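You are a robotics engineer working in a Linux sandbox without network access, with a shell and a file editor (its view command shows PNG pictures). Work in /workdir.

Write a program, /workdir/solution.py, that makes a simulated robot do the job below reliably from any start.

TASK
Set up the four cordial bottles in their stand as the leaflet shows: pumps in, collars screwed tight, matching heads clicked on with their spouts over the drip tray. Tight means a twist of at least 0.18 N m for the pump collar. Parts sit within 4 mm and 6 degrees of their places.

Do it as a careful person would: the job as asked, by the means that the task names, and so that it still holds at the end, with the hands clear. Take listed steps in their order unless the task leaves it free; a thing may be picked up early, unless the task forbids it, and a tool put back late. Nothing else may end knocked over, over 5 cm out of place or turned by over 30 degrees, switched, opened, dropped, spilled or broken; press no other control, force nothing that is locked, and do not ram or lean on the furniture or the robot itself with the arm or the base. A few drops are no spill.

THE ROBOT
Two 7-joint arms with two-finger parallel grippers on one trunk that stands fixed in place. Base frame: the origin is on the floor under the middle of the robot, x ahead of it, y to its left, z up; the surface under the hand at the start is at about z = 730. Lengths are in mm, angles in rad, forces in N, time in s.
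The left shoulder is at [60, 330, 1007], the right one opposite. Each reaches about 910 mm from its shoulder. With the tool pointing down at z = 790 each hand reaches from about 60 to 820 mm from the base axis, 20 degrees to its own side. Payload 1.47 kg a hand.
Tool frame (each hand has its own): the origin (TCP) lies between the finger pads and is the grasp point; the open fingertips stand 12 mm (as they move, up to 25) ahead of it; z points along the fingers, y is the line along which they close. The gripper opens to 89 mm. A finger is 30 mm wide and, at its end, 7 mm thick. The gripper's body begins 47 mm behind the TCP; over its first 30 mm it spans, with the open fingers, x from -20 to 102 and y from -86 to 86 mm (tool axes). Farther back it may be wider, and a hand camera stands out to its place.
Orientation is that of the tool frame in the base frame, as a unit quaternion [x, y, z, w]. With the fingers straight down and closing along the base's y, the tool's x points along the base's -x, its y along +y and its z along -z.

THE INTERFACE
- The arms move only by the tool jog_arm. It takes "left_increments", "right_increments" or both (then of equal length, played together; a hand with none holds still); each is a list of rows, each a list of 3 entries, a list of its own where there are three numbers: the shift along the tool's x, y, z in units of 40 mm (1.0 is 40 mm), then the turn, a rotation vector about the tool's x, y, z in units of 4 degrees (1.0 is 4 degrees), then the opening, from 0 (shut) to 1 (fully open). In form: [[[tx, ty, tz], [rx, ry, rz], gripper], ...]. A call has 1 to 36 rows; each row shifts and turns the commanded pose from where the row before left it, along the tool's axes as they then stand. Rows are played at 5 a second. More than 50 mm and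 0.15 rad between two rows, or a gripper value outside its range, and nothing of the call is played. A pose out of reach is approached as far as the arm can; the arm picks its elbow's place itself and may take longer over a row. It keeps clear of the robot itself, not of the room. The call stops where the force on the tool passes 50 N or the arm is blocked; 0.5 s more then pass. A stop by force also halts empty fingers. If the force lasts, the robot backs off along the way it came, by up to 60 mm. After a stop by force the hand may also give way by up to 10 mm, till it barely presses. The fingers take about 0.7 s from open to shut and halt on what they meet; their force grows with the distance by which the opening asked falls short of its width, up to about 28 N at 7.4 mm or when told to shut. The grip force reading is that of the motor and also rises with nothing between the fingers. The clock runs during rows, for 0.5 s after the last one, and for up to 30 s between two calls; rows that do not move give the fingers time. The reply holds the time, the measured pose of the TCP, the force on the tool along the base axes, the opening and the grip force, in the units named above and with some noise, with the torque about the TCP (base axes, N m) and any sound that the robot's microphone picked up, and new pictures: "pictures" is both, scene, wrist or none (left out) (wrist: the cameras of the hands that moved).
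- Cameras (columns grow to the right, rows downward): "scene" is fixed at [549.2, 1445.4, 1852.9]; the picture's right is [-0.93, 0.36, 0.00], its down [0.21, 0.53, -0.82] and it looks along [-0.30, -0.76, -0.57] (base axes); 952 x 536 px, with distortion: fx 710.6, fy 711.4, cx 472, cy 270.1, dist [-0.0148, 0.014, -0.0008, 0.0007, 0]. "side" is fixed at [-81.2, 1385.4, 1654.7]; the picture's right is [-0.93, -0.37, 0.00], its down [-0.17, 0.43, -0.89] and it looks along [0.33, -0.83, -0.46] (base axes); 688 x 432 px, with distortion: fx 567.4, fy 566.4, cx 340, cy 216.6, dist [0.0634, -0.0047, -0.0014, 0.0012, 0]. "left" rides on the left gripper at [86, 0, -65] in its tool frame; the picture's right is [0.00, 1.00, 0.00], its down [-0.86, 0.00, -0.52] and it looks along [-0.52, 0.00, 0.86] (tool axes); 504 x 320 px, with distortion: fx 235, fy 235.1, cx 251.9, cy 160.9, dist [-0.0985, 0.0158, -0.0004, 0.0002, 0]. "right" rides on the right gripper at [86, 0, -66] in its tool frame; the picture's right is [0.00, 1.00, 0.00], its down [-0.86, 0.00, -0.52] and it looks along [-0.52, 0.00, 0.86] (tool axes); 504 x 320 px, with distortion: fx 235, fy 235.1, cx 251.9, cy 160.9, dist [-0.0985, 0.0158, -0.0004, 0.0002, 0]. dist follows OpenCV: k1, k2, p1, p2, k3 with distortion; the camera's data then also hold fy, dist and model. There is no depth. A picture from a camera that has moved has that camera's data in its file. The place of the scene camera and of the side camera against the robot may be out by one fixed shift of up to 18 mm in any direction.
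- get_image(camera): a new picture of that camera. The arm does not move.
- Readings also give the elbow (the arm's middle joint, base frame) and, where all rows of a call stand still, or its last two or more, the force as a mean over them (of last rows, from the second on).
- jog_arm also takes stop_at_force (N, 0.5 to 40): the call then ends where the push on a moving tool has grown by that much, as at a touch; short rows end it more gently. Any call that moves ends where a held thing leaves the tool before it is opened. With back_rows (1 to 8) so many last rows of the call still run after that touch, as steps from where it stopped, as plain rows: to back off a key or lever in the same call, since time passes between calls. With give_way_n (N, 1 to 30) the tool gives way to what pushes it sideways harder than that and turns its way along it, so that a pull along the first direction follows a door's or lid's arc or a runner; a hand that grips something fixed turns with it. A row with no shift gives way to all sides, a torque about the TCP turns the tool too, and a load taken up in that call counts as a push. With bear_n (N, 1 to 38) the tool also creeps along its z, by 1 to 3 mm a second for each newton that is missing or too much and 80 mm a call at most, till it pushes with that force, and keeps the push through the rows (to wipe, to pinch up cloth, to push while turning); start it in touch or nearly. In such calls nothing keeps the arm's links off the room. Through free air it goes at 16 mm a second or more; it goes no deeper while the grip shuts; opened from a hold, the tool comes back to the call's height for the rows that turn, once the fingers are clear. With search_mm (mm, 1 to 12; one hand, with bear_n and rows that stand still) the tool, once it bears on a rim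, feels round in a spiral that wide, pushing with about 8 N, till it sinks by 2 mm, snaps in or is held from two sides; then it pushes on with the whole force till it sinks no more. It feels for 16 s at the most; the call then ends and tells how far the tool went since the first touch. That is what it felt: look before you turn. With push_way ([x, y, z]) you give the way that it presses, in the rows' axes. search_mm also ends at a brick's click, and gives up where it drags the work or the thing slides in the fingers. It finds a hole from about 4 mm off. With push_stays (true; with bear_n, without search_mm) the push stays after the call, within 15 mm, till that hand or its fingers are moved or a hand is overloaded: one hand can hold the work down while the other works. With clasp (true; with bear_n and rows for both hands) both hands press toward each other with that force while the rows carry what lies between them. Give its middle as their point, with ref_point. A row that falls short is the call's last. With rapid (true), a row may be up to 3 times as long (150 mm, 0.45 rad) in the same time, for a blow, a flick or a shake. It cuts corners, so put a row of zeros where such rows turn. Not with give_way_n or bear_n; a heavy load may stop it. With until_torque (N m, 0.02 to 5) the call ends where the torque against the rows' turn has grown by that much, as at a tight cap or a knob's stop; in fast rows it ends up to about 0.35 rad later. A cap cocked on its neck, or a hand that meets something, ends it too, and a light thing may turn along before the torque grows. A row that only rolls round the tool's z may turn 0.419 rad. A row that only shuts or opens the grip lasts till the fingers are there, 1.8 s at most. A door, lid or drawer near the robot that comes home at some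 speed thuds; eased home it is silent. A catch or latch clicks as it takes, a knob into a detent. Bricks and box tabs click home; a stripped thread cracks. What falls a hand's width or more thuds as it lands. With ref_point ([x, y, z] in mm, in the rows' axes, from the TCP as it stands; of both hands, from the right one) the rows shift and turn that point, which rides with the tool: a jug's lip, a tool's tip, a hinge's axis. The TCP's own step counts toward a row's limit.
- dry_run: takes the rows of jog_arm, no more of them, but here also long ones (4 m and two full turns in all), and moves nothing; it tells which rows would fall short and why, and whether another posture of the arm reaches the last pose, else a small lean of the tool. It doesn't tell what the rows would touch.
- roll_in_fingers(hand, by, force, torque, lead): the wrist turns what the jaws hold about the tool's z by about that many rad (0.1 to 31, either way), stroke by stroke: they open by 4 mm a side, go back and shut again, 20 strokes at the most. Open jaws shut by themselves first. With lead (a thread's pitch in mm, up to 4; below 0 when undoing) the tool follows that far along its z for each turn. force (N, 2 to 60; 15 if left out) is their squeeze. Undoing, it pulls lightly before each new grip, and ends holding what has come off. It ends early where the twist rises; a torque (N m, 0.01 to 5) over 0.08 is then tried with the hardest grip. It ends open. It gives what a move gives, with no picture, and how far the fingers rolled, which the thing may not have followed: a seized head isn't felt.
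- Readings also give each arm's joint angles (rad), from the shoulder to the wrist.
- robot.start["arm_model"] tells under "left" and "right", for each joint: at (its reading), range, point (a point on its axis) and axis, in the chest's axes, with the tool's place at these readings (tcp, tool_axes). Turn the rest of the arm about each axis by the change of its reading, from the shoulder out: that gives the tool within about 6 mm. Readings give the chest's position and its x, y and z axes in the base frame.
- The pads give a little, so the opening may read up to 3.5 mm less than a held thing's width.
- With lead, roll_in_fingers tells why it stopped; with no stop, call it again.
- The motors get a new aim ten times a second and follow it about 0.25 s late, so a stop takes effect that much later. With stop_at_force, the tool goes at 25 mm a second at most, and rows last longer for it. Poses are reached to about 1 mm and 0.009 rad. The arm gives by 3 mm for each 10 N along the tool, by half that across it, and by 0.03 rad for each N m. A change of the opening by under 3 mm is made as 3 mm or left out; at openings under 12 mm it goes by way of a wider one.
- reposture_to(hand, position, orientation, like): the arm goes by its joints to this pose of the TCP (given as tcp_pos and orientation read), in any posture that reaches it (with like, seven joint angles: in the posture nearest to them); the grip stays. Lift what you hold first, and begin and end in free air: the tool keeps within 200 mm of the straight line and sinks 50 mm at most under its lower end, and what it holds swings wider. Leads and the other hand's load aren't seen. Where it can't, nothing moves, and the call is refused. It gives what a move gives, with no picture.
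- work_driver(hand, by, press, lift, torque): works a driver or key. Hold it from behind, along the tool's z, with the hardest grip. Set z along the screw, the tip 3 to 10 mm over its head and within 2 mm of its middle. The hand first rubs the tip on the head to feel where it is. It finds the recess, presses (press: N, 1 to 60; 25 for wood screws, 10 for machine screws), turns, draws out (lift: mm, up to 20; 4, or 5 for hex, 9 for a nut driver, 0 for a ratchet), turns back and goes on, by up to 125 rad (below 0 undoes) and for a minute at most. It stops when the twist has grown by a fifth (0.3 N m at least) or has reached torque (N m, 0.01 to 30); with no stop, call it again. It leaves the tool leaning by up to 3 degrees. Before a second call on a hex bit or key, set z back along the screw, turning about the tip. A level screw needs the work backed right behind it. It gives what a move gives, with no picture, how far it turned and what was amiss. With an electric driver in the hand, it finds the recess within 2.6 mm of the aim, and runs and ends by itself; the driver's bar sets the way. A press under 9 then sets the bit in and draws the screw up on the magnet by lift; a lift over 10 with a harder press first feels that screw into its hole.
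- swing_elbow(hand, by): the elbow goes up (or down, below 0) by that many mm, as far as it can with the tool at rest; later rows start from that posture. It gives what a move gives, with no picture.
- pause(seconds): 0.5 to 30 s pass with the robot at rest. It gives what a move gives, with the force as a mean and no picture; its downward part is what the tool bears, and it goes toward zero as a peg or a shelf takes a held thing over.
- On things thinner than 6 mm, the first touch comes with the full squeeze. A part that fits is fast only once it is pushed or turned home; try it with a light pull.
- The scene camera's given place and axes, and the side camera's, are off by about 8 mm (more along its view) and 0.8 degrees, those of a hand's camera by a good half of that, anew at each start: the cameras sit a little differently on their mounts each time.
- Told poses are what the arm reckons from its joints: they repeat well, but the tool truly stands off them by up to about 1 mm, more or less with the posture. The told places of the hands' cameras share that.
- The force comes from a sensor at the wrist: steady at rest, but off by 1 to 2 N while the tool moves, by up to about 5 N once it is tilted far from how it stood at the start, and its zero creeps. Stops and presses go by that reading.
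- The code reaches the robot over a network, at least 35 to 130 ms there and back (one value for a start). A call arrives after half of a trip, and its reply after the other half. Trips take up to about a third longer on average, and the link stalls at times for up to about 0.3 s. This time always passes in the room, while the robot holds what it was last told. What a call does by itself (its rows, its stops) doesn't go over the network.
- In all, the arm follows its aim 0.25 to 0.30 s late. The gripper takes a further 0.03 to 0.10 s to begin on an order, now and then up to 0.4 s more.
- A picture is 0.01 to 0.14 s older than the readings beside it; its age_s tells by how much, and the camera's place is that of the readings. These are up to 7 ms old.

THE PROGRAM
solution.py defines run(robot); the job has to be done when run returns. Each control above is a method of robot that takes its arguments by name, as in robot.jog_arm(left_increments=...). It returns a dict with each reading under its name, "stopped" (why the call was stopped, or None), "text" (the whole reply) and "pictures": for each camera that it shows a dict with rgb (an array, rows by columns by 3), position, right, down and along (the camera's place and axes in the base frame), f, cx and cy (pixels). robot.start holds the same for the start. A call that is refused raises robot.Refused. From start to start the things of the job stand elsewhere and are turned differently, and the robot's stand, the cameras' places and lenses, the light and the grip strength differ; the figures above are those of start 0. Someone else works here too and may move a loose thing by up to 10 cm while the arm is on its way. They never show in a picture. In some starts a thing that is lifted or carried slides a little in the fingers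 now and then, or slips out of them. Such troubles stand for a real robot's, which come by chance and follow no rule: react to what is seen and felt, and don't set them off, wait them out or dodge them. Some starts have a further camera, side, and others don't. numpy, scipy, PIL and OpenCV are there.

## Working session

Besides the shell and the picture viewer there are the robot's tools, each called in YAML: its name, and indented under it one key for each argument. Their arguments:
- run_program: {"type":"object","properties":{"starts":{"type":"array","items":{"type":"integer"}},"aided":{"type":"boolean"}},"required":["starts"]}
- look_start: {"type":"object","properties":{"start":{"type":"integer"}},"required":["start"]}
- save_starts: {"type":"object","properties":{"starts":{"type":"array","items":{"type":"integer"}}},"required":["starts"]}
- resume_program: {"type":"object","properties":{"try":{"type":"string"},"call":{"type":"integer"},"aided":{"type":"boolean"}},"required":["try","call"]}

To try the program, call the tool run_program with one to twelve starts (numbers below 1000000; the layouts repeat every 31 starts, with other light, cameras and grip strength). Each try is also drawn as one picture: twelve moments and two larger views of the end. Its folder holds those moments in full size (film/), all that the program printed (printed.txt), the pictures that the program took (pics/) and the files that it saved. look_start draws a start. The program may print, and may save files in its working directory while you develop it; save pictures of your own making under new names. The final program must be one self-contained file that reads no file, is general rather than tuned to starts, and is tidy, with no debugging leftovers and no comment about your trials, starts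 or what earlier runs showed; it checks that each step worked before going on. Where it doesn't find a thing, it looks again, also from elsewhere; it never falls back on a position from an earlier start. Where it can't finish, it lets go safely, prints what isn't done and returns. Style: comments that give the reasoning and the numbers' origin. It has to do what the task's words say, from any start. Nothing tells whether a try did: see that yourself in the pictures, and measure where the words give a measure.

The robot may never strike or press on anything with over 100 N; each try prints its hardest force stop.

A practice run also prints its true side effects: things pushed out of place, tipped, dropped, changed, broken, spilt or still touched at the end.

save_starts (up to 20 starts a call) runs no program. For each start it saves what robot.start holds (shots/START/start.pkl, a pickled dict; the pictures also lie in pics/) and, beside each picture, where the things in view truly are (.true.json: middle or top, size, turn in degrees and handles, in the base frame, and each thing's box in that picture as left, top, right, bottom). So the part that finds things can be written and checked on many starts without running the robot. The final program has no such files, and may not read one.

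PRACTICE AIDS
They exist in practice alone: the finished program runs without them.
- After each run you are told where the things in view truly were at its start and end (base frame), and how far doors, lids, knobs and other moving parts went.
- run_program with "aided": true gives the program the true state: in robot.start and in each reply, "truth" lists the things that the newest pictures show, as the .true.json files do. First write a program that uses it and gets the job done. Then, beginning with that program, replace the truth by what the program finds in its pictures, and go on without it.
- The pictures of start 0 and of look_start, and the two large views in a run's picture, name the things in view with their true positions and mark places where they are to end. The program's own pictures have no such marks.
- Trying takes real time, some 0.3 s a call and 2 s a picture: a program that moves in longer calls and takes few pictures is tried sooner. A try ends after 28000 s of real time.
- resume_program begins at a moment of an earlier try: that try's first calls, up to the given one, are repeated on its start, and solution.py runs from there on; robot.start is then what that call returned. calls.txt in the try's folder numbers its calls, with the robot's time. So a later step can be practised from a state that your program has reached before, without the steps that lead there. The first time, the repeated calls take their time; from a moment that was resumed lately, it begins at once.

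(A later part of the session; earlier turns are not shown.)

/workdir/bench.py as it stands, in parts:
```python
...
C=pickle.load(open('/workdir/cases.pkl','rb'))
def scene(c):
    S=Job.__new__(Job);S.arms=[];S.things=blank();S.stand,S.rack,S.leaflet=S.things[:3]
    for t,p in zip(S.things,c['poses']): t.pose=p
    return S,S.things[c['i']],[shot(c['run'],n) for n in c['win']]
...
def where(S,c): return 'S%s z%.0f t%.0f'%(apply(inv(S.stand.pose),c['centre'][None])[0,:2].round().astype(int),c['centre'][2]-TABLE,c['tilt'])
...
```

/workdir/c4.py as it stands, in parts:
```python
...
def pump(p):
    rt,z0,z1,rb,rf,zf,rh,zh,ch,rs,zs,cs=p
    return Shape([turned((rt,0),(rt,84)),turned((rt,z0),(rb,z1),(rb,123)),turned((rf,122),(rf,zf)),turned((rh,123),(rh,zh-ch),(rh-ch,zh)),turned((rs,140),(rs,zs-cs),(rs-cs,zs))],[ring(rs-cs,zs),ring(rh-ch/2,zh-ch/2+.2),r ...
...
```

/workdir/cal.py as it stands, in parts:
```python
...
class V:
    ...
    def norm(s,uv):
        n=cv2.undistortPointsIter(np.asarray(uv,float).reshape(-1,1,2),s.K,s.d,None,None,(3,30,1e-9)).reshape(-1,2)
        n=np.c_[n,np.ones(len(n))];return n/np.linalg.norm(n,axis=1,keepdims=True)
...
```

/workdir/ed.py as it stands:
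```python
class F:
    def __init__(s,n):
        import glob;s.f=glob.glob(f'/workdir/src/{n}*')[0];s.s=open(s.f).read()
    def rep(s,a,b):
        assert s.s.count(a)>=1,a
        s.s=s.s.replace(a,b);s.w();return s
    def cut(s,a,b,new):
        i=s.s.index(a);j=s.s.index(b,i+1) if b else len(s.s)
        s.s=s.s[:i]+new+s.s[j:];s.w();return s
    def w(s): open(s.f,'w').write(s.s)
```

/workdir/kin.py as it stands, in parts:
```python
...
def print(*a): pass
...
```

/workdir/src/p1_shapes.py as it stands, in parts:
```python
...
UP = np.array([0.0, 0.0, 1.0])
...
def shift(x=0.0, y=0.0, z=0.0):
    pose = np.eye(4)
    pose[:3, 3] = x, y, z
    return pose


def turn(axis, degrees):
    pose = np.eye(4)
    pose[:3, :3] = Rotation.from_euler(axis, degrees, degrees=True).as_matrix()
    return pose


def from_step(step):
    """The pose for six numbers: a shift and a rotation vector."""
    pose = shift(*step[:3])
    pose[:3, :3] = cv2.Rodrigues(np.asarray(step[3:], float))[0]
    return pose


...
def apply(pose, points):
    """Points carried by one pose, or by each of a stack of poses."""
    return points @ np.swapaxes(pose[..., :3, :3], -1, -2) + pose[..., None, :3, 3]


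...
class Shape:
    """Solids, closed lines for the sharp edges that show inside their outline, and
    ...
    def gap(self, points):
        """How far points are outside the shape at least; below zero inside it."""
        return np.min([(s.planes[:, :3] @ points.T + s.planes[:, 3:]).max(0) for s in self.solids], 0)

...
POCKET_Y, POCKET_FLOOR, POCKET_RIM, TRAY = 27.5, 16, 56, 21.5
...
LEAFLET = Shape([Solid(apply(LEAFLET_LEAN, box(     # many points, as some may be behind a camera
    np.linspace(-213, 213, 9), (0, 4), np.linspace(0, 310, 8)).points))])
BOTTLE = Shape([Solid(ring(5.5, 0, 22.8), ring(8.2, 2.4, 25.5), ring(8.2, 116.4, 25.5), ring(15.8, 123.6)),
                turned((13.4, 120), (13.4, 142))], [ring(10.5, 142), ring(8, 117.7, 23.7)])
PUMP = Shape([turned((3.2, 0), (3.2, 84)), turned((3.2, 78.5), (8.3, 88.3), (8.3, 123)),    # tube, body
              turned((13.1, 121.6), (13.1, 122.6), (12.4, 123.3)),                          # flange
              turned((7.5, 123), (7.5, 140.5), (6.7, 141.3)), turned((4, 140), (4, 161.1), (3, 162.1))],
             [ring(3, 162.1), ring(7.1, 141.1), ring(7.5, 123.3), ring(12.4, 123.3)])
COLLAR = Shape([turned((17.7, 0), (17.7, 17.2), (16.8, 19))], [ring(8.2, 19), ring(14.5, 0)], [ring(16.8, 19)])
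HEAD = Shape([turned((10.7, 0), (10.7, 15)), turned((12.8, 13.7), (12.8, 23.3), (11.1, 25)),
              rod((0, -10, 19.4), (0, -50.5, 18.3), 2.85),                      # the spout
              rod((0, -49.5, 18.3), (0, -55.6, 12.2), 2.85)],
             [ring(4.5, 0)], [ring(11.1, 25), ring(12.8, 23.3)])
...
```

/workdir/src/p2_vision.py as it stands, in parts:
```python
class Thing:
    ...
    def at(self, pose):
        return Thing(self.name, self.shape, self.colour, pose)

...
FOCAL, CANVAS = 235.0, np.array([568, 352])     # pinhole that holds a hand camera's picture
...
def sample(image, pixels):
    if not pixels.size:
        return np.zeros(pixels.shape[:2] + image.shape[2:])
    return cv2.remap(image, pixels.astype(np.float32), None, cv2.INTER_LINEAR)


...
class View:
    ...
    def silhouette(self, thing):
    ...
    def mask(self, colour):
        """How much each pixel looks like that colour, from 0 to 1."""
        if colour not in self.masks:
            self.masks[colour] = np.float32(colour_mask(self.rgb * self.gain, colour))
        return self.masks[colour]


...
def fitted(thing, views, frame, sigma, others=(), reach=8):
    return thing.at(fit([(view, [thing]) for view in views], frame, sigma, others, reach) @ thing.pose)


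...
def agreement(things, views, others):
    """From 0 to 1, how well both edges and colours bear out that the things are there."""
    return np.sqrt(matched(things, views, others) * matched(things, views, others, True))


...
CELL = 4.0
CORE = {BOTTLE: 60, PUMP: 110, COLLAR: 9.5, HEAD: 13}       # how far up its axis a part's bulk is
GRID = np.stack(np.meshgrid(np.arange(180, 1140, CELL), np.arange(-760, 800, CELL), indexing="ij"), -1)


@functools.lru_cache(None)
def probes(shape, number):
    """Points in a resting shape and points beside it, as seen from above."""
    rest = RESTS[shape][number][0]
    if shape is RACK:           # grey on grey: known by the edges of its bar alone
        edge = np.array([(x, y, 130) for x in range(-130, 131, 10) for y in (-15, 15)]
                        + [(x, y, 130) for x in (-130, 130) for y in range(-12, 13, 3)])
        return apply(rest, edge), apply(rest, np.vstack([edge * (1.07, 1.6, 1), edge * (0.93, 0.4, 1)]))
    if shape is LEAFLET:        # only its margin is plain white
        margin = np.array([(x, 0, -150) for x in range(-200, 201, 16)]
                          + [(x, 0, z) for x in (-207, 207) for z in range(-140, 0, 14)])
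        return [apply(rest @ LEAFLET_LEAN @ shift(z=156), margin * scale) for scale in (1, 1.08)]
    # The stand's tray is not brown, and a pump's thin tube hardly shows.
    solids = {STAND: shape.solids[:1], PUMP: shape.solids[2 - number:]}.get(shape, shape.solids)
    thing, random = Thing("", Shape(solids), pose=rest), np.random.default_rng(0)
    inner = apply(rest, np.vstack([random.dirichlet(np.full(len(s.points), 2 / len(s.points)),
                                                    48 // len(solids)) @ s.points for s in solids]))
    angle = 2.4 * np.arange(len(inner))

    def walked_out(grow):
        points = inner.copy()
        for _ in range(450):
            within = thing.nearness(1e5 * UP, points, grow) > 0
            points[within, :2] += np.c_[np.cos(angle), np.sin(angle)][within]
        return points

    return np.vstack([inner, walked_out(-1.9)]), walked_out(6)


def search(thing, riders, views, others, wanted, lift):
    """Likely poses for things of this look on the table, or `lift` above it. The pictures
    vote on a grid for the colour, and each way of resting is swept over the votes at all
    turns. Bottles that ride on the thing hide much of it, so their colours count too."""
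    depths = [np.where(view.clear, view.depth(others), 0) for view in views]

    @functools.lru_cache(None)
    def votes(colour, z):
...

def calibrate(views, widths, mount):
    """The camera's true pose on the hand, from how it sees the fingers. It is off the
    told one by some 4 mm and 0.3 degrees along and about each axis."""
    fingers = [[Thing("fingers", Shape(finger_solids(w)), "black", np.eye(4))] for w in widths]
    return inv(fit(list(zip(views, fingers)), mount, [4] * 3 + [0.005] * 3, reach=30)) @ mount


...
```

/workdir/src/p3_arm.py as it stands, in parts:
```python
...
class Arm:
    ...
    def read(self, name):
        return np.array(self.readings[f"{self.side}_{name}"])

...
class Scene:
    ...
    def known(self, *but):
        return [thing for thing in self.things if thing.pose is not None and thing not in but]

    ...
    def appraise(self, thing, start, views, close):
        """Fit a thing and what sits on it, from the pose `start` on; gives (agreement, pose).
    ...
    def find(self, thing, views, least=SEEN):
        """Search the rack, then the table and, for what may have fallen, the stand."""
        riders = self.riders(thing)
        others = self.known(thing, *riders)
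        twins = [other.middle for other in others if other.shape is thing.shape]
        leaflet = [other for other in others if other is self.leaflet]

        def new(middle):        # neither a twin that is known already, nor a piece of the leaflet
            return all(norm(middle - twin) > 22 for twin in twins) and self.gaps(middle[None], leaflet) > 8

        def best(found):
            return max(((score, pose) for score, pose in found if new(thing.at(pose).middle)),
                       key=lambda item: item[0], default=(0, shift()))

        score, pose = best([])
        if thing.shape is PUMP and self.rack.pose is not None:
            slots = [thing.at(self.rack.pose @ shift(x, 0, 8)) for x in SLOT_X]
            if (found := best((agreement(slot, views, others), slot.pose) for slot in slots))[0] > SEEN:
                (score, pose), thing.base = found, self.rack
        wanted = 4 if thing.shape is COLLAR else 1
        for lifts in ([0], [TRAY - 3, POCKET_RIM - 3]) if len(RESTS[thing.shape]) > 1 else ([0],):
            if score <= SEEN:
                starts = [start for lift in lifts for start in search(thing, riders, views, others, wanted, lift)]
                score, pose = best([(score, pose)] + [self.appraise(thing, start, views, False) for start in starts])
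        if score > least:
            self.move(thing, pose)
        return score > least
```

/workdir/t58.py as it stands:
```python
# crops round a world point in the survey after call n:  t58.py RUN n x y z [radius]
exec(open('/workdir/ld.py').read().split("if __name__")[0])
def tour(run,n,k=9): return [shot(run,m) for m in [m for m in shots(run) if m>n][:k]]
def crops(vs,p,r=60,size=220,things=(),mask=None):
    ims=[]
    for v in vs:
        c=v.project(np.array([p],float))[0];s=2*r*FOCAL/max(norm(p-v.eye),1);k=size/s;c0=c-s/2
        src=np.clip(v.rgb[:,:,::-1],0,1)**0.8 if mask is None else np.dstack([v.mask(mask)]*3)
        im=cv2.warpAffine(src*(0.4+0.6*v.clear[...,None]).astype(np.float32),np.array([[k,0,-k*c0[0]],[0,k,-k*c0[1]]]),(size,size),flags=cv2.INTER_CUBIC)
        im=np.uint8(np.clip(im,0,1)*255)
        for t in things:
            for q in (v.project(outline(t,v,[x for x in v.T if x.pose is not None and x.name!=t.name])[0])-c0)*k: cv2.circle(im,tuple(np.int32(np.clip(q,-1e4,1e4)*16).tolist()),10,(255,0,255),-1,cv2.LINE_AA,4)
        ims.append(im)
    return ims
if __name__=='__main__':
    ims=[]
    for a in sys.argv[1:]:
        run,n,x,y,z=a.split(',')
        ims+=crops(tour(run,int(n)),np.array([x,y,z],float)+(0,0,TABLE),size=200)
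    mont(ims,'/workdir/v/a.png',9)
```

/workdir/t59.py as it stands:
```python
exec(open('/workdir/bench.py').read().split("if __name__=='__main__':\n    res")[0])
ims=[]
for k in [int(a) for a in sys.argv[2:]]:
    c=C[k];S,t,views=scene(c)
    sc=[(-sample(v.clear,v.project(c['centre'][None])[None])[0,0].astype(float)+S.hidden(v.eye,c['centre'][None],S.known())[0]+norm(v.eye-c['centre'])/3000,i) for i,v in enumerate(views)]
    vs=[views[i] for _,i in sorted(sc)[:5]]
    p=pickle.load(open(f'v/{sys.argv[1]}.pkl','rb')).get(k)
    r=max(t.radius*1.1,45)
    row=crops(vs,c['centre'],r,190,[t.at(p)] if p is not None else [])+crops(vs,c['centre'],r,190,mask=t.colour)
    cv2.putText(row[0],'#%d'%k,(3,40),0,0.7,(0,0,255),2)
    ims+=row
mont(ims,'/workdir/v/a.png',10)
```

View /workdir/v/a.png

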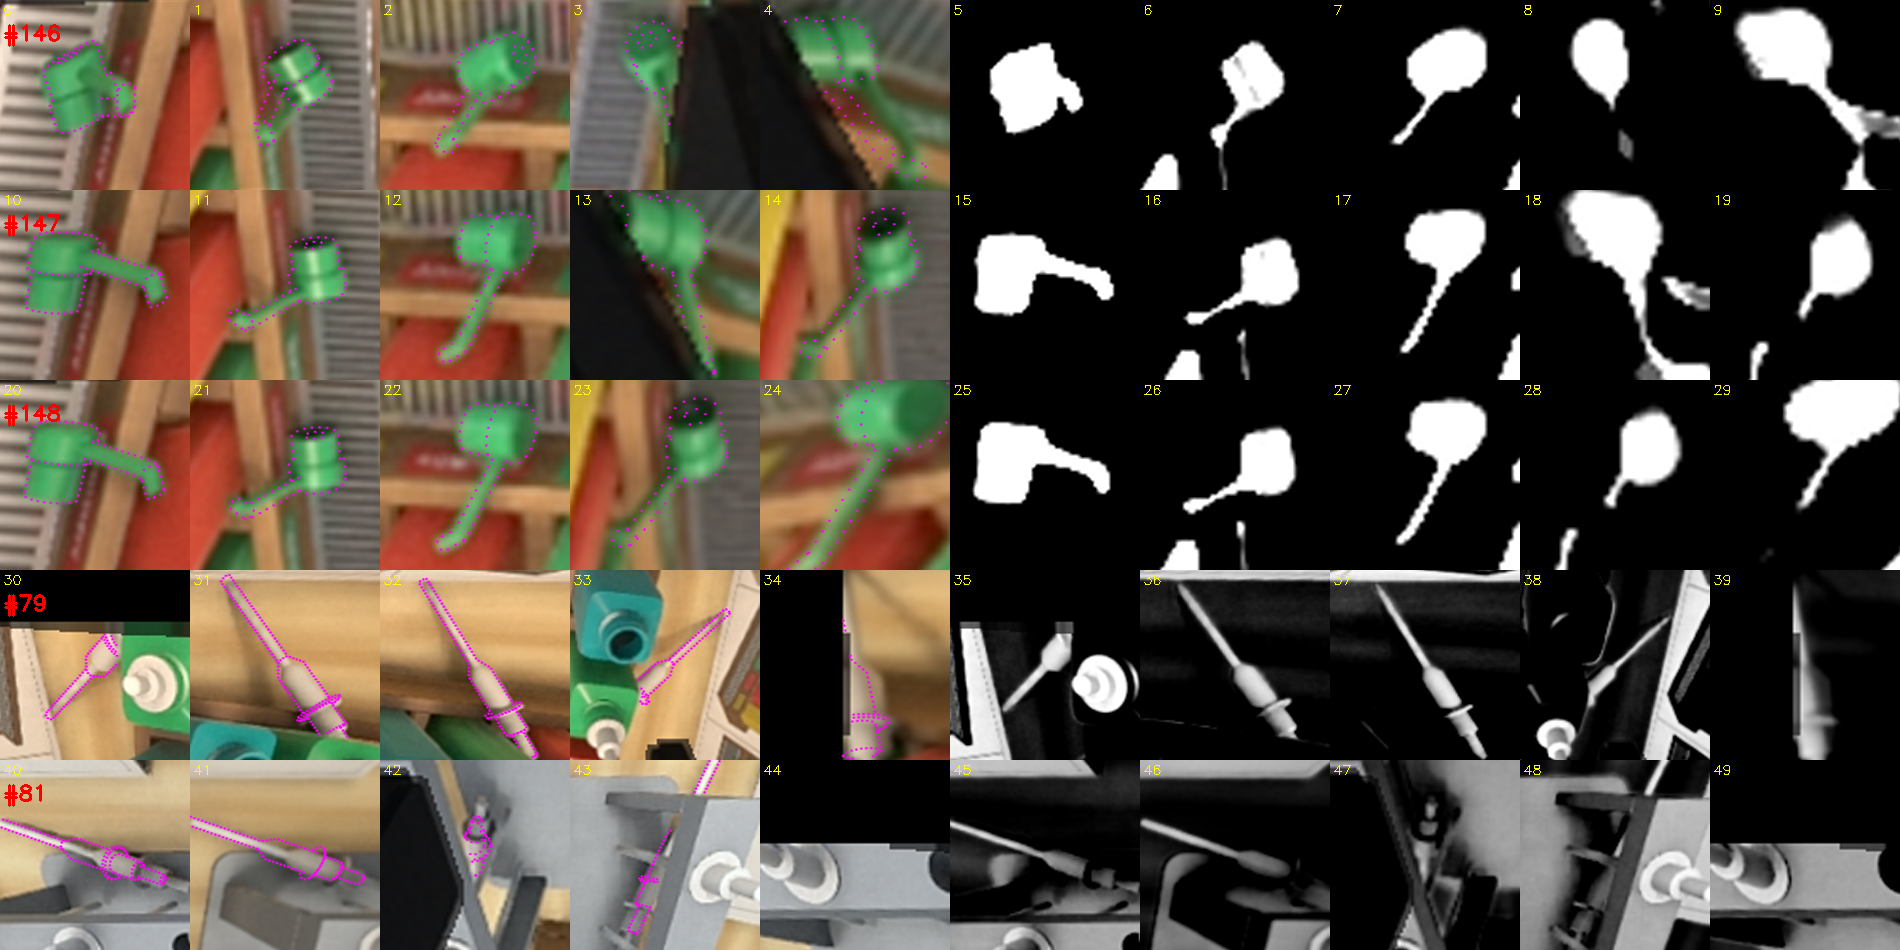

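```bash
cd /workdir && cat > e3.py <<'EOF'
from ed import F
f=F('p2')
f.rep('''CORE = {BOTTLE: 60, PUMP: 110, COLLAR: 9.5, HEAD: 13}       # how far up its axis a part's bulk is
''','')
f.cut('@functools.lru_cache(None)\ndef shells','def calibrate','''CORE = {BOTTLE: 60, PUMP: 110, COLLAR: 9.5, HEAD: 13}       # how far up its axis a part's bulk is


@functools.lru_cache(None)
def shells(shape):
    """Points 1.5 under a shape's surface, as many for each of its solids, and then points 5 over it."""
    points = np.random.default_rng(0).uniform(shape.low - 6, shape.high + 6, (100000, 3))
    gaps = np.array([Shape([solid]).gap(points) for solid in shape.solids])
    return np.float32([point for level in (-1.5, 5) for number in range(len(gaps)) for point in points[
        (abs(gaps.min(0) - level) < 0.7) & (gaps.argmin(0) == number)][:120 // len(gaps)]])


def likeness(part, turns, centres, sights):
    """For many poses, how fully the part's colour fills it in the views, less what is round it in all of them."""
    points, total, count = shells(part.shape) - np.float32(CORE[part.shape] * UP), 0, 0.5
    for view, depth in sights:
        local = np.float32(view.pose[:3, :3].T @ turns) @ points.T \\
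            + np.float32((centres - view.eye) @ view.pose[:3, :3])[..., None]
        pixels = np.dstack([FOCAL * local[:, i] / local[:, 2].clip(1) + int(CANVAS[i] / 2) for i in (0, 1)])
        seen = sample(depth, pixels) > np.sqrt((local ** 2).sum(1)) - 6
        total, count = total + seen * sample(view.mask(part.colour), pixels), count + seen
    inner = part.shape.gap(shells(part.shape)) < 0
    return (total / count)[:, inner].mean(1) - 0.7 * np.sqrt((((total + 0.25) / count)[:, ~inner] ** 2).mean(1))


def jostled(part, scatter, sights):
    """Good poses, any way up, for a part whose bulk is within about `scatter` of where it is thought to be.
    Poses at random are jostled; each keeps what makes it better, and the worse ones drop out by and by."""
    random, core = np.random.default_rng(), CORE[part.shape] * UP
    turns = Rotation.from_quat(random.normal(size=(1500, 4))).as_matrix()
    centres = apply(part.pose, core[None]) + random.normal(0, scatter, (len(turns), 3))
    scores = likeness(part, turns, centres, sights)
    for count, spread in zip(np.geomspace(400, 30, 30).astype(int), np.geomspace(1, 0.25, 30)):
        best = np.argsort(-scores)[:count]
        turns, centres, scores = turns[best], centres[best], scores[best]
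        steps = random.normal(size=(count, 6)) * spread * random.uniform(0.2, 1.2, (count, 1))
        steps *= np.r_[4, 4, 4 + part.radius / 8, np.full(3, 12 / part.radius)]
        steps[::5] = random.normal(size=steps[::5].shape) * (0, 0, 0, 0, 0, 2)      # a leap about its axis
        steps[1::10, 3:] = random.normal(size=steps[1::10, 3:].shape) * 2           # or about any
        new_turns = turns @ Rotation.from_rotvec(steps[:, 3:]).as_matrix()
        new_centres = centres + (turns @ steps[:, :3, None])[..., 0]
        new_scores = likeness(part, new_turns, new_centres, sights)
        better = new_scores > scores
        turns[better], centres[better], scores[better] = new_turns[better], new_centres[better], new_scores[better]
    return [(score, from_step(np.r_[centre, Rotation.from_matrix(turned_by).as_rotvec()]) @ shift(*-core))
            for score, turned_by, centre in zip(scores, turns, centres)]


def distinct(scored, points, apart):
    """From the best down, the poses that put one of the points that far from where each better one puts it."""
    poses = []
    for _, pose in sorted(scored, key=lambda item: -item[0]):
        if all(norm(apply(pose - other, points)).max() > apart for other in poses):
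            poses.append(pose)
    return poses


def tumbled(part, starts, views, others):
    """The best (agreement, pose) for a part that has fallen near one of the starts and may lean on things.
    Its colour gives the place and a rough pose, the edges give the rest."""
    sights = []
    for view in views:      # nothing is learnt where other things of its colour show
        alike = [view.silhouette(other) for other in others if other.colour == part.colour or other.shape is LEAFLET]
        sights.append((view, view.depth(others) * view.clear * (sum(alike) == 0)))
    core = CORE[part.shape] * UP[None]
    ends = np.array([(0, 0, 0), (0, -50 * (part.shape is HEAD), part.shape.high[2])])
    found = [guess for start in distinct([(0, start) for start in starts], core, 18)
             for guess in jostled(part.at(start), 6 + part.radius / 12, sights)]
    found += [guess for start in 2 * distinct(found, core, 25)[:3]
              for guess in jostled(part.at(start), 1 + part.radius / 20, sights)]

    def refined(pose):
        guess = part.at(pose)
        for pixels in (4, 4, 2):
            guess = fitted(guess, views, shift(*guess.middle), (8, 8, 8, 0.2, 0.2, 0.3), others, pixels)
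        return agreement(guess, views, others), guess.pose

    poses = distinct(found, ends, 12)[:8] + distinct(found, core, 25)[1:5]
    best = max(map(refined, poses), key=lambda item: item[0])
    # What the colour shows worst is a slide along the part's length and, for a head, a roll about its spout.
    changes = [shift(z=part.radius * share) for share in (-0.24, -0.12, 0.12, 0.24)]
    changes += [shift(z=19) @ turn("y", roll) @ shift(z=-19) for roll in range(30, 360, 30) if part.shape is HEAD]
    return max([best] + [refined(best[1] @ change) for change in changes], key=lambda item: item[0])


''')
f=F('p3')
f.rep('''        wanted = 4 if thing.shape is COLLAR else 1
''','''        wanted, starts = 4 if thing.shape is COLLAR else 1, []
''')
f.rep('''                starts = [start for lift in lifts for start in search(thing, riders, views, others, wanted, lift)]
                score, pose = best([(score, pose)] + [self.appraise(thing, start, views, False) for start in starts])
''','''                more = [start for lift in lifts for start in search(thing, riders, views, others, wanted, lift)]
                if thing.shape is COLLAR and thing.lay is not None and lifts[0]:    # dark on the tray's dark slots
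                    more += [self.stand.pose @ shift(x, y, TRAY) for x in range(-130, 131, 20) for y in (-32, -48)]
                score, pose = best([(score, pose)] + [self.appraise(thing, start, views, False) for start in more])
                starts += more
        if thing.lay is not None and not thing.base:    # it has been in a hand, so it may lie any way up
            starts += [self.stand.pose @ shift(x, y, z - CORE[thing.shape]) for x in range(-140, 141, 35)
                       for y, z in ((-40, TRAY + 12), (POCKET_Y, 150))]
            leaning = tumbled(thing, [pose] + starts, views, others)
            print('   plain %.2f tumbled %.2f' % (score, leaning[0]), end=' ')  #DEV
            score, pose = best([(score, pose), (leaning[0] - 0.1 - 0.06 * (thing.shape is PUMP), leaning[1])])
''')
EOF
python3 e3.py && sed -i 's/return S,S.things\[c\[.i.\]\],/S.things[c["i"]].lay=np.eye(4)\n    return S,S.things[c["i"]],/' bench.py && head -12 bench.py && (time python3 bench.py q 146 147 148 79 81 103 144 102 134 140 > v/q1.txt & time python3 bench.py q2 7 24 26 47 90 116 117 118 119 120 > v/q2.txt; wait; cat v/q1.txt v/q2.txt)
```

```text
# bench.py OUT [case numbers]: find() on logged falls
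import sys,os
_src=os.environ.get('SRC','src')
exec(open('/workdir/t58.py').read().split("if __name__=='__main__':\n    ims")[0])
C=pickle.load(open('/workdir/cases.pkl','rb'))
def scene(c):
    S=Job.__new__(Job);S.arms=[];S.things=blank();S.stand,S.rack,S.leaflet=S.things[:3]
    for t,p in zip(S.things,c['poses']): t.pose=p
    S.things[c["i"]].lay=np.eye(4)
    return S,S.things[c["i"]],[shot(c['run'],n) for n in c['win']]
def centre(t): return apply(t.pose,np.array([(0,-22.5*(t.shape is HEAD),t.shape.high[2]/2)]))[0]
def where(S,c): return 'S%s z%.0f t%.0f'%(apply(inv(S.stand.pose),c['centre'][None])[0,:2].round().astype(int),c['centre'][2]-TABLE,c['tilt'])
   plain 0.43 tumbled 0.54 146 ok   053_start313 green head S[ 26 -27] z57 t83 err 0.6 0 agr 0.54 33s
   plain 0.44 tumbled 0.57 147 ok   053_start313 green head S[ 26 -18] z55 t80 err 0.9 0 agr 0.57 34s
   plain 0.50 tumbled 0.56 148 BAD  053_start313 green head S[ 26 -17] z55 t80 err 29.5 2 agr 0.50 33s
   plain 0.21 tumbled 0.34    plain 0.19 tumbled 0.43 79 ok   030_start39 pump S[-33  98] z45 t58 err 2.1 1 agr 0.43 63s
   plain 0.25 tumbled 0.13    plain 0.19 tumbled 0.28 81 NONE 030_start46 pump S[-202  159] z13 t82 61s
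   plain 0.43 tumbled 0.58 103 ok   041_start35 red head S[220   7] z24 t81 err 2.4 0 agr 0.58 16s
   plain 0.63 tumbled 0.62 144 ok   052_start312 green bottle S[ 36 -71] z48 t70 err 0.5 1 agr 0.63 15s
   plain 0.40 tumbled 0.11 102 ok   041_start35 collar S[-43 -40] z31 t0 err 2.5 0 agr 0.40 28s
   plain 0.29 tumbled 0.13 134 ok   041_start55 collar S[-15 -46] z31 t0 err 0.8 0 agr 0.31 30s
   plain 0.33 tumbled 0.11 140 ok   041_start57 collar S[ 17 -32] z31 t0 err 1.7 0 agr 0.34 30s
   plain 0.29 tumbled 0.56 7 ok   021_start160 pump S[-113 -118] z9 t85 err 2.3 2 agr 0.56 16s
   plain 0.19 tumbled 0.62 24 ok   021_start174 green bottle S[-48  49] z118 t33 err 0.9 0 agr 0.54 29s
   plain 0.27 tumbled 0.50 26 ok   021_start175 pump S[ 67 125] z9 t85 err 1.3 1 agr 0.50 26s
   plain 0.41 tumbled 0.70 47 ok   029_start32 pump S[ 128 -237] z28 t103 err 2.7 1 agr 0.70 16s
   plain 0.40 tumbled 0.56 90 ok   030_start56 pump S[109 154] z9 t85 err 3.9 3 agr 0.56 15s
   plain 0.33 tumbled 0.12 116 BAD  041_start43 collar S[-75  33] z143 t62 err 144.1 54 agr 0.32 30s
   plain 0.25 tumbled 0.63 117 ok   041_start43 pump S[-77 -47] z45 t58 err 0.8 1 agr 0.63 26s
   plain 0.29 tumbled 0.55 118 ok   041_start46 pump S[  6 241] z15 t85 err 1.5 0 agr 0.55 16s
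   plain 0.30 tumbled 0.59 119 ok   041_start46 pump S[ 15 245] z15 t85 err 1.3 0 agr 0.59 16s
   plain 0.23 tumbled 0.12    plain 0.21 tumbled 0.12 120 NONE 041_start46 collar S[-32  34] z159 t41 67s
real	4m21.125s
user	4m18.429s
sys	0m0.492s

real	5m45.124s
user	5m44.370s
sys	0m0.952s
```

```bash
cd /workdir && cat > t63.py <<'EOF'
exec(open('/workdir/bench.py').read().split("if __name__=='__main__':\n    res")[0])
for k in [int(a) for a in sys.argv[1:]]:
    c=C[k];S,t,views=scene(c);others=S.known(t)
    starts=[s for lift in (0,TRAY-3,POCKET_RIM-3) for s in search(t,[],views,others,4 if t.shape is COLLAR else 1,lift)]
    starts+=[S.stand.pose@shift(x,y,z-CORE[t.shape]) for x in range(-140,141,35) for y,z in ((-40,TRAY+12),(POCKET_Y,150))]
    sights=[]
    for view in views:
        alike = [view.silhouette(other) for other in others if other.colour == t.colour or other.shape is LEAFLET]
        sights.append((view, view.depth(others) * view.clear * (sum(alike) == 0)))
    core = CORE[t.shape] * UP[None];t0=time.process_time()
    st_=distinct([(0, s) for s in starts], core, 18)
    found=[g for s in st_ for g in jostled(t.at(s),6+t.radius/12,sights)]
    print(k,c['name'],where(S,c),len(views),'seeds',len(st_),'%.0fs'%(time.process_time()-t0))
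    sc={id(p):s for s,p in found};line=''
    for i,p in enumerate(distinct(found,core,20)):
        g=t.at(p);t0=time.process_time()
        for px in (4,4,2): g=fitted(g,views,shift(*g.middle),(8,8,8,.2,.2,.3),others,px)
        line+=' | %d: d%.0f c%.2f a%.2f'%(i,norm(centre(g)-c['centre']),sc[id(p)],agreement(g,views,others))
    print(line,'%.2fs'%(time.process_time()-t0))
EOF
(python3 t63.py 116 120 > v/q1.txt & python3 t63.py 81 102 > v/q2.txt; wait; cat v/q1.txt v/q2.txt); python3 t59.py q2 116 120
```

```text
116 collar S[-75  33] z143 t62 13 seeds 44 14s
 | 0: d352 c0.54 a0.07 | 1: d371 c0.53 a0.10 | 2: d381 c0.53 a0.08 | 3: d362 c0.52 a0.09 | 4: d406 c0.51 a0.10 | 5: d380 c0.51 a0.09 | 6: d406 c0.50 a0.09 | 7: d469 c0.50 a0.02 | 8: d351 c0.50 a0.08 | 9: d467 c0.50 a0.08 | 10: d307 c0.50 a0.05 | 11: d312 c0.49 a0.07 | 12: d416 c0.49 a0.13 | 13: d496 c0.49 a0.10 | 14: d447 c0.49 a0.06 | 15: d398 c0.49 a0.09 | 16: d409 c0.49 a0.10 | 17: d452 c0.48 a0.09 | 18: d389 c0.47 a0.05 | 19: d442 c0.47 a0.11 | 20: d465 c0.47 a0.05 | 21: d1 c0.47 a0.49 | 22: d288 c0.46 a0.06 | 23: d510 c0.46 a0.14 | 24: d497 c0.46 a0.04 | 25: d486 c0.46 a0.10 | 26: d503 c0.46 a0.09 | 27: d431 c0.45 a0.08 | 28: d284 c0.45 a0.05 | 29: d263 c0.44 a0.11 | 30: d248 c0.34 a0.10 | 31: d252 c0.34 a0.09 | 32: d195 c0.31 a0.21 | 33: d245 c0.28 a0.06 | 34: d676 c0.28 a0.17 | 35: d243 c0.28 a0.20 | 36: d463 c0.26 a0.17 | 37: d195 c0.25 a0.19 | 38: d459 c0.25 a0.24 | 39: d363 c0.24 a0.07 | 40: d201 c0.24 a0.14 | 41: d654 c0.24 a0.15 | 42: d305 c0.23 a0.12 | 43: d116 c0.21 a0.29 | 44: d359 c0.20 a0.08 | 45: d269 c0.20 a0.05 | 46: d102 c0.19 a0.29 | 47: d119 c0.19 a0.23 | 48: d459 c0.19 a0.21 | 49: d223 c0.19 a0.17 | 50: d127 c0.19 a0.27 | 51: d357 c0.19 a0.05 | 52: d148 c0.16 a0.20 | 53: d196 c0.15 a0.23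 | 54: d138 c0.15 a0.17 | 55: d114 c0.15 a0.24 | 56: d15 c0.15 a0.14 | 57: d180 c0.13 a0.26 | 58: d220 c0.13 a0.29 | 59: d54 c0.09 a0.20 | 60: d137 c0.09 a0.23 | 61: d57 c0.08 a0.08 | 62: d38 c0.08 a0.22 | 63: d283 c0.08 a0.07 | 64: d272 c0.07 a0.03 | 65: d75 c0.07 a0.06 | 66: d121 c0.07 a0.17 | 67: d90 c0.05 a0.12 | 68: d130 c0.04 a0.20 | 69: d107 c0.04 a0.23 | 70: d77 c0.03 a0.07 | 71: d88 c0.03 a0.09 | 72: d74 c0.03 a0.04 | 73: d85 c0.02 a0.22 | 74: d78 c-0.00 a0.11 | 75: d65 c-0.01 a0.13 0.15s
120 collar S[-32  34] z159 t41 13 seeds 43 14s
 | 0: d415 c0.49 a0.06 | 1: d441 c0.49 a0.07 | 2: d410 c0.48 a0.07 | 3: d424 c0.48 a0.01 | 4: d458 c0.47 a0.02 | 5: d400 c0.47 a0.11 | 6: d439 c0.47 a0.07 | 7: d430 c0.47 a0.10 | 8: d428 c0.46 a0.09 | 9: d454 c0.45 a0.09 | 10: d464 c0.45 a0.09 | 11: d490 c0.43 a0.05 | 12: d512 c0.43 a0.12 | 13: d482 c0.43 a0.12 | 14: d452 c0.42 a0.07 | 15: d473 c0.42 a0.14 | 16: d471 c0.42 a0.07 | 17: d494 c0.42 a0.08 | 18: d322 c0.41 a0.04 | 19: d504 c0.41 a0.08 | 20: d330 c0.40 a0.06 | 21: d540 c0.40 a0.18 | 22: d316 c0.40 a0.05 | 23: d335 c0.39 a0.05 | 24: d440 c0.39 a0.07 | 25: d504 c0.39 a0.07 | 26: d500 c0.38 a0.09 | 27: d516 c0.38 a0.17 | 28: d1 c0.32 a0.43 | 29: d419 c0.29 a0.11 | 30: d237 c0.26 a0.07 | 31: d416 c0.25 a0.20 | 32: d313 c0.21 a0.11 | 33: d182 c0.18 a0.03 | 34: d297 c0.18 a0.09 | 35: d188 c0.17 a0.05 | 36: d173 c0.15 a0.02 | 37: d97 c0.15 a0.05 | 38: d152 c0.15 a0.13 | 39: d140 c0.15 a0.05 | 40: d155 c0.15 a0.14 | 41: d72 c0.14 a0.03 | 42: d91 c0.14 a0.03 | 43: d246 c0.14 a0.10 | 44: d168 c0.14 a0.16 | 45: d118 c0.14 a0.20 | 46: d119 c0.14 a0.10 | 47: d114 c0.13 a0.06 | 48: d22 c0.13 a0.14 | 49: d20 c0.12 a0.11 | 50: d237 c0.12 a0.03 | 51: d72 c0.12 a0.06 | 52: d123 c0.11 a0.13 | 53: d128 c0.11 a0.16 | 54: d177 c0.11 a0.07 | 55: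 d174 c0.11 a0.15 | 56: d132 c0.11 a0.08 | 57: d212 c0.10 a0.06 | 58: d330 c0.10 a0.07 | 59: d377 c0.10 a0.34 | 60: d38 c0.10 a0.08 | 61: d341 c0.09 a0.03 | 62: d229 c0.09 a0.01 | 63: d222 c0.09 a0.03 | 64: d85 c0.09 a0.02 | 65: d57 c0.09 a0.06 | 66: d251 c0.08 a0.05 | 67: d188 c0.08 a0.06 | 68: d115 c0.07 a0.07 | 69: d69 c0.07 a0.16 | 70: d80 c0.07 a0.17 | 71: d55 c0.06 a0.09 0.16s
81 pump S[-202  159] z13 t82 13 seeds 38 12s
 | 0: d275 c0.24 a0.19 | 1: d290 c0.23 a0.17 | 2: d285 c0.20 a0.18 | 3: d294 c0.20 a0.08 | 4: d267 c0.19 a0.20 | 5: d295 c0.19 a0.08 | 6: d275 c0.18 a0.11 | 7: d290 c0.18 a0.06 | 8: d806 c0.17 a0.26 | 9: d246 c0.17 a0.08 | 10: d237 c0.17 a0.22 | 11: d84 c0.17 a0.07 | 12: d63 c0.16 a0.19 | 13: d82 c0.16 a0.11 | 14: d783 c0.16 a0.19 | 15: d106 c0.16 a0.06 | 16: d755 c0.16 a0.26 | 17: d44 c0.16 a0.18 | 18: d104 c0.16 a0.06 | 19: d123 c0.16 a0.09 | 20: d61 c0.15 a0.17 | 21: d69 c0.15 a0.14 | 22: d102 c0.15 a0.05 | 23: d7 c0.15 a0.22 | 24: d808 c0.15 a0.23 | 25: d293 c0.14 a0.08 | 26: d826 c0.14 a0.20 | 27: d307 c0.13 a0.06 | 28: d804 c0.13 a0.21 | 29: d265 c0.13 a0.13 | 30: d283 c0.13 a0.12 | 31: d33 c0.13 a0.22 | 32: d274 c0.13 a0.17 | 33: d764 c0.13 a0.19 | 34: d304 c0.12 a0.10 | 35: d268 c0.12 a0.13 | 36: d335 c0.12 a0.11 | 37: d35 c0.12 a0.26 | 38: d78 c0.12 a0.20 | 39: d226 c0.12 a0.17 | 40: d289 c0.12 a0.11 | 41: d227 c0.12 a0.18 | 42: d303 c0.11 a0.08 | 43: d83 c0.11 a0.15 | 44: d343 c0.11 a0.28 | 45: d82 c0.11 a0.17 | 46: d247 c0.11 a0.16 | 47: d76 c0.11 a0.12 | 48: d165 c0.11 a0.18 | 49: d74 c0.11 a0.15 | 50: d785 c0.11 a0.15 | 51: d277 c0.11 a0.12 | 52: d288 c0.11 a0.08 | 53: d231 c0.11 a0.11 | 54: d55 c0.10 a0.20 | 55: d69 c0.10 a0.17 | 56: d50 c0.10 a0.12 | 57: d299 c0.10 a0.06 | 58: d89 c0.10 a0.10 | 59: d82 c0.10 a0.09 | 60: d149 c0.10 a0.17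 | 61: d367 c0.09 a0.09 | 62: d387 c0.09 a0.15 | 63: d161 c0.09 a0.19 | 64: d153 c0.09 a0.13 | 65: d311 c0.09 a0.09 | 66: d79 c0.09 a0.21 | 67: d279 c0.09 a0.36 | 68: d384 c0.09 a0.22 | 69: d398 c0.08 a0.24 | 70: d334 c0.08 a0.07 | 71: d308 c0.08 a0.05 | 72: d157 c0.08 a0.21 | 73: d315 c0.08 a0.11 | 74: d341 c0.08 a0.08 | 75: d367 c0.08 a0.06 | 76: d302 c0.08 a0.26 | 77: d338 c0.08 a0.09 | 78: d88 c0.08 a0.15 | 79: d308 c0.08 a0.39 | 80: d337 c0.08 a0.27 | 81: d255 c0.07 a0.32 | 82: d370 c0.07 a0.21 | 83: d291 c0.07 a0.25 | 84: d267 c0.07 a0.11 | 85: d393 c0.07 a0.09 | 86: d238 c0.07 a0.22 | 87: d222 c0.07 a0.35 | 88: d216 c0.07 a0.08 | 89: d378 c0.07 a0.19 | 90: d270 c0.07 a0.30 | 91: d251 c0.07 a0.21 | 92: d246 c0.07 a0.32 | 93: d400 c0.07 a0.21 | 94: d257 c0.07 a0.01 | 95: d377 c0.07 a0.11 | 96: d417 c0.07 a0.15 | 97: d290 c0.07 a0.24 | 98: d238 c0.07 a0.10 | 99: d156 c0.07 a0.17 | 100: d279 c0.07 a0.28 | 101: d221 c0.07 a0.03 | 102: d206 c0.07 a0.12 | 103: d409 c0.06 a0.08 | 104: d109 c0.06 a0.16 | 105: d352 c0.06 a0.19 | 106: d261 c0.06 a0.25 | 107: d247 c0.06 a0.09 | 108: d267 c0.06 a0.14 | 109: d230 c0.06 a0.03 | 110: d234 c0.06 a0.08 | 111: d429 c0.06 a0.17 | 112: d227 c0.06 a0.14 | 113: d341 c0.06 a0.06 | 114: d418 c0.06 a0.15 | 115: d243 c0.06 a0.08 | 116: d383 c0.06 a0.07 | 117: d231 c0.06 a0.14 | 118: d52 c0.06 a0.13 | 119: d331 c0.06 a0.13 | 120: d207 c0.06 a0.09 | 121: d211 c0.06 a0.23 | 122: d246 c0.06 a0.01 | 123: d314 c0.06 a0.32 | 124: d212 c0.05 a0.19 | 125: d405 c0.05 a0.09 | 126: d405 c0.05 a0.06 | 127: d358 c0.05 a0.23 | 128: d407 c0.05 a0.07 | 129: d322 c0.05 a0.15 | 130: d354 c0.05 a0.29 | 131: d248 c0.05 a0.01 | 132: d68 c0.05 a0.21 | 133: d32 c0.05 a0.19 | 134: d348 c0.05 a0.18 | 135: d226 c0.05 a0.13 | 136: d214 c0.05 a0.01 | 137: d306 c0.04 a0.01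 | 138: d310 c0.04 a0.01 | 139: d314 c0.04 a0.01 | 140: d163 c0.04 a0.02 | 141: d234 c0.04 a0.00 | 142: d262 c0.04 a0.00 | 143: d207 c0.04 a0.12 | 144: d299 c0.04 a0.11 | 145: d217 c0.04 a0.03 | 146: d142 c0.03 a0.14 | 147: d194 c0.03 a0.08 | 148: d307 c0.03 a0.00 | 149: d312 c0.03 a0.05 | 150: d216 c0.03 a0.07 | 151: d337 c0.03 a0.04 | 152: d211 c0.03 a0.09 | 153: d234 c0.02 a0.15 | 154: d189 c0.02 a0.11 | 155: d244 c0.02 a0.12 | 156: d171 c0.02 a0.03 | 157: d150 c0.02 a0.12 | 158: d139 c0.02 a0.03 | 159: d120 c0.01 a0.15 | 160: d127 c0.01 a0.17 | 161: d98 c0.01 a0.08 | 162: d163 c0.01 a0.06 | 163: d119 c0.01 a0.12 | 164: d107 c0.01 a0.20 | 165: d82 c0.01 a0.14 | 166: d62 c0.01 a0.18 | 167: d190 c0.00 a0.11 | 168: d127 c0.00 a0.15 | 169: d185 c-0.00 a0.19 | 170: d206 c-0.00 a0.11 | 171: d253 c-0.01 a0.13 | 172: d117 c-0.01 a0.13 | 173: d139 c-0.01 a0.13 | 174: d131 c-0.01 a0.07 | 175: d191 c-0.01 a0.04 | 176: d133 c-0.01 a0.06 | 177: d173 c-0.01 a0.02 | 178: d114 c-0.01 a0.11 | 179: d169 c-0.01 a0.14 | 180: d147 c-0.02 a0.04 | 181: d201 c-0.02 a0.04 | 182: d144 c-0.02 a0.12 | 183: d131 c-0.03 a0.07 | 184: d83 c-0.03 a0.15 | 185: d89 c-0.03 a0.16 | 186: d115 c-0.03 a0.17 | 187: d114 c-0.03 a0.14 | 188: d77 c-0.03 a0.19 | 189: d128 c-0.03 a0.10 | 190: d132 c-0.04 a0.06 | 191: d209 c-0.08 a0.17 | 192: d308 c-0.08 a0.15 | 193: d215 c-0.10 a0.15 | 194: d256 c-0.10 a0.16 | 195: d252 c-0.10 a0.15 | 196: d246 c-0.13 a0.17 | 197: d265 c-0.13 a0.13 | 198: d220 c-0.13 a0.18 | 199: d214 c-0.14 a0.16 | 200: d296 c-0.17 a0.10 | 201: d277 c-0.18 a0.17 | 202: d259 c-0.19 a0.18 | 203: d260 c-0.19 a0.14 | 204: d301 c-0.20 a0.16 | 205: d260 c-0.20 a0.18 | 206: d242 c-0.20 a0.16 0.24s
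102 collar S[-43 -40] z31 t0 9 seeds 42 9s
 | 0: d360 c0.46 a0.08 | 1: d357 c0.45 a0.08 | 2: d368 c0.44 a0.06 | 3: d381 c0.44 a0.08 | 4: d378 c0.44 a0.06 | 5: d381 c0.43 a0.10 | 6: d357 c0.43 a0.03 | 7: d344 c0.43 a0.09 | 8: d388 c0.43 a0.07 | 9: d527 c0.43 a0.09 | 10: d388 c0.43 a0.12 | 11: d354 c0.43 a0.02 | 12: d357 c0.43 a0.09 | 13: d577 c0.42 a0.09 | 14: d575 c0.42 a0.09 | 15: d567 c0.42 a0.07 | 16: d535 c0.42 a0.09 | 17: d572 c0.42 a0.08 | 18: d381 c0.41 a0.06 | 19: d391 c0.40 a0.10 | 20: d395 c0.40 a0.07 | 21: d551 c0.40 a0.01 | 22: d371 c0.39 a0.09 | 23: d434 c0.36 a0.08 | 24: d605 c0.36 a0.08 | 25: d598 c0.35 a0.11 | 26: d413 c0.35 a0.16 | 27: d36 c0.30 a0.21 | 28: d13 c0.27 a0.28 | 29: d509 c0.23 a0.17 | 30: d67 c0.22 a0.18 | 31: d30 c0.21 a0.17 | 32: d280 c0.17 a0.17 | 33: d116 c0.16 a0.12 | 34: d95 c0.16 a0.13 | 35: d137 c0.14 a0.18 | 36: d156 c0.11 a0.15 | 37: d51 c0.11 a0.17 | 38: d180 c0.11 a0.13 | 39: d440 c0.08 a0.11 | 40: d429 c0.07 a0.13 | 41: d72 c0.06 a0.11 | 42: d225 c0.04 a0.03 | 43: d152 c0.02 a0.03 | 44: d135 c0.02 a0.07 | 45: d170 c0.02 a0.03 | 46: d247 c0.01 a0.02 | 47: d159 c0.01 a0.02 | 48: d168 c0.01 a0.09 | 49: d117 c0.00 a0.05 | 50: d211 c-0.00 a0.02 | 51: d248 c-0.01 a0.06 | 52: d141 c-0.01 a0.05 | 53: d182 c-0.01 a0.04 | 54: d154 c-0.01 a0.06 | 55: d167 c-0.01 a0.05 | 56: d139 c-0.03 a0.02 | 57: d168 c-0.04 a0.04 | 58: d151 c-0.04 a0.05 | 59: d139 c-0.04 a0.02 | 60: d157 c-0.04 a0.03 | 61: d172 c-0.06 a0.00 | 62: d163 c-0.06 a0.00 | 63: d183 c-0.06 a0.08 | 64: d233 c-0.06 a0.03 | 65: d189 c-0.07 a0.04 | 66: d161 c-0.08 a0.06 | 67: d237 c-0.08 a0.05 | 68: d243 c-0.08 a0.11 | 69: d182 c-0.09 a0.01 | 70: d209 c-0.09 a0.02 | 71: d149 c-0.10 a0.04 | 72: d183 c-0.10 a0.01 | 73: d188 c-0.14 a0.03 | 74: d185 c-0.15 a0.01 | 75: d172 c-0.15 a0.03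 0.11s
```

```bash
cd /workdir && cat > e3.py <<'EOF'
from ed import F
f=F('p2')
f.cut('''    core = CORE[part.shape] * UP[None]
''','''    # What the colour shows worst''','''    core = CORE[part.shape] * UP[None]
    ends = np.array([(0, 0, 0), (0, -50 * (part.shape is HEAD), part.shape.high[2])])

    def refined(pose):
        guess = part.at(pose)
        for pixels in (4, 4, 2):
            guess = fitted(guess, views, shift(*guess.middle), (8, 8, 8, 0.2, 0.2, 0.3), others, pixels)
        return agreement(guess, views, others), guess.pose

    places = distinct([guess for start in distinct([(0, start) for start in starts], core, 18)
                       for guess in jostled(part.at(start), 6 + part.radius / 12, sights)], core, 20)
    fits = [refined(pose) for pose in places[:45]]
    for start in places[:2] + 2 * distinct(fits, core, 20)[:2]:
        fits += map(refined, distinct(jostled(part.at(start), 1 + part.radius / 20, sights), ends, 12)[:3])
    best = max(fits, key=lambda item: item[0])
''')
f=F('p3')
f.cut('''            leaning = tumbled(''','''        if score > least:
            self.move''','''            leaning = best([tumbled(thing, [pose] + starts, views, others)])
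            print('   plain %.2f tumbled %.2f' % (score, leaning[0]), end=' ')  #DEV
            # With that much freedom, look-alikes reach 0.34, and 0.4 for a pump.
            if leaning[0] - 0.1 * (thing.shape is PUMP) > max(score + 0.04, 0.36):
                score, pose = leaning
''')
EOF
python3 e3.py && (python3 bench.py q $(seq 0 2 148) > v/q1.txt & python3 bench.py q2 $(seq 1 2 147) > v/q2.txt; wait) > /dev/null 2>&1 &
sleep 2; cd /workdir
```

```text
(no output)
```

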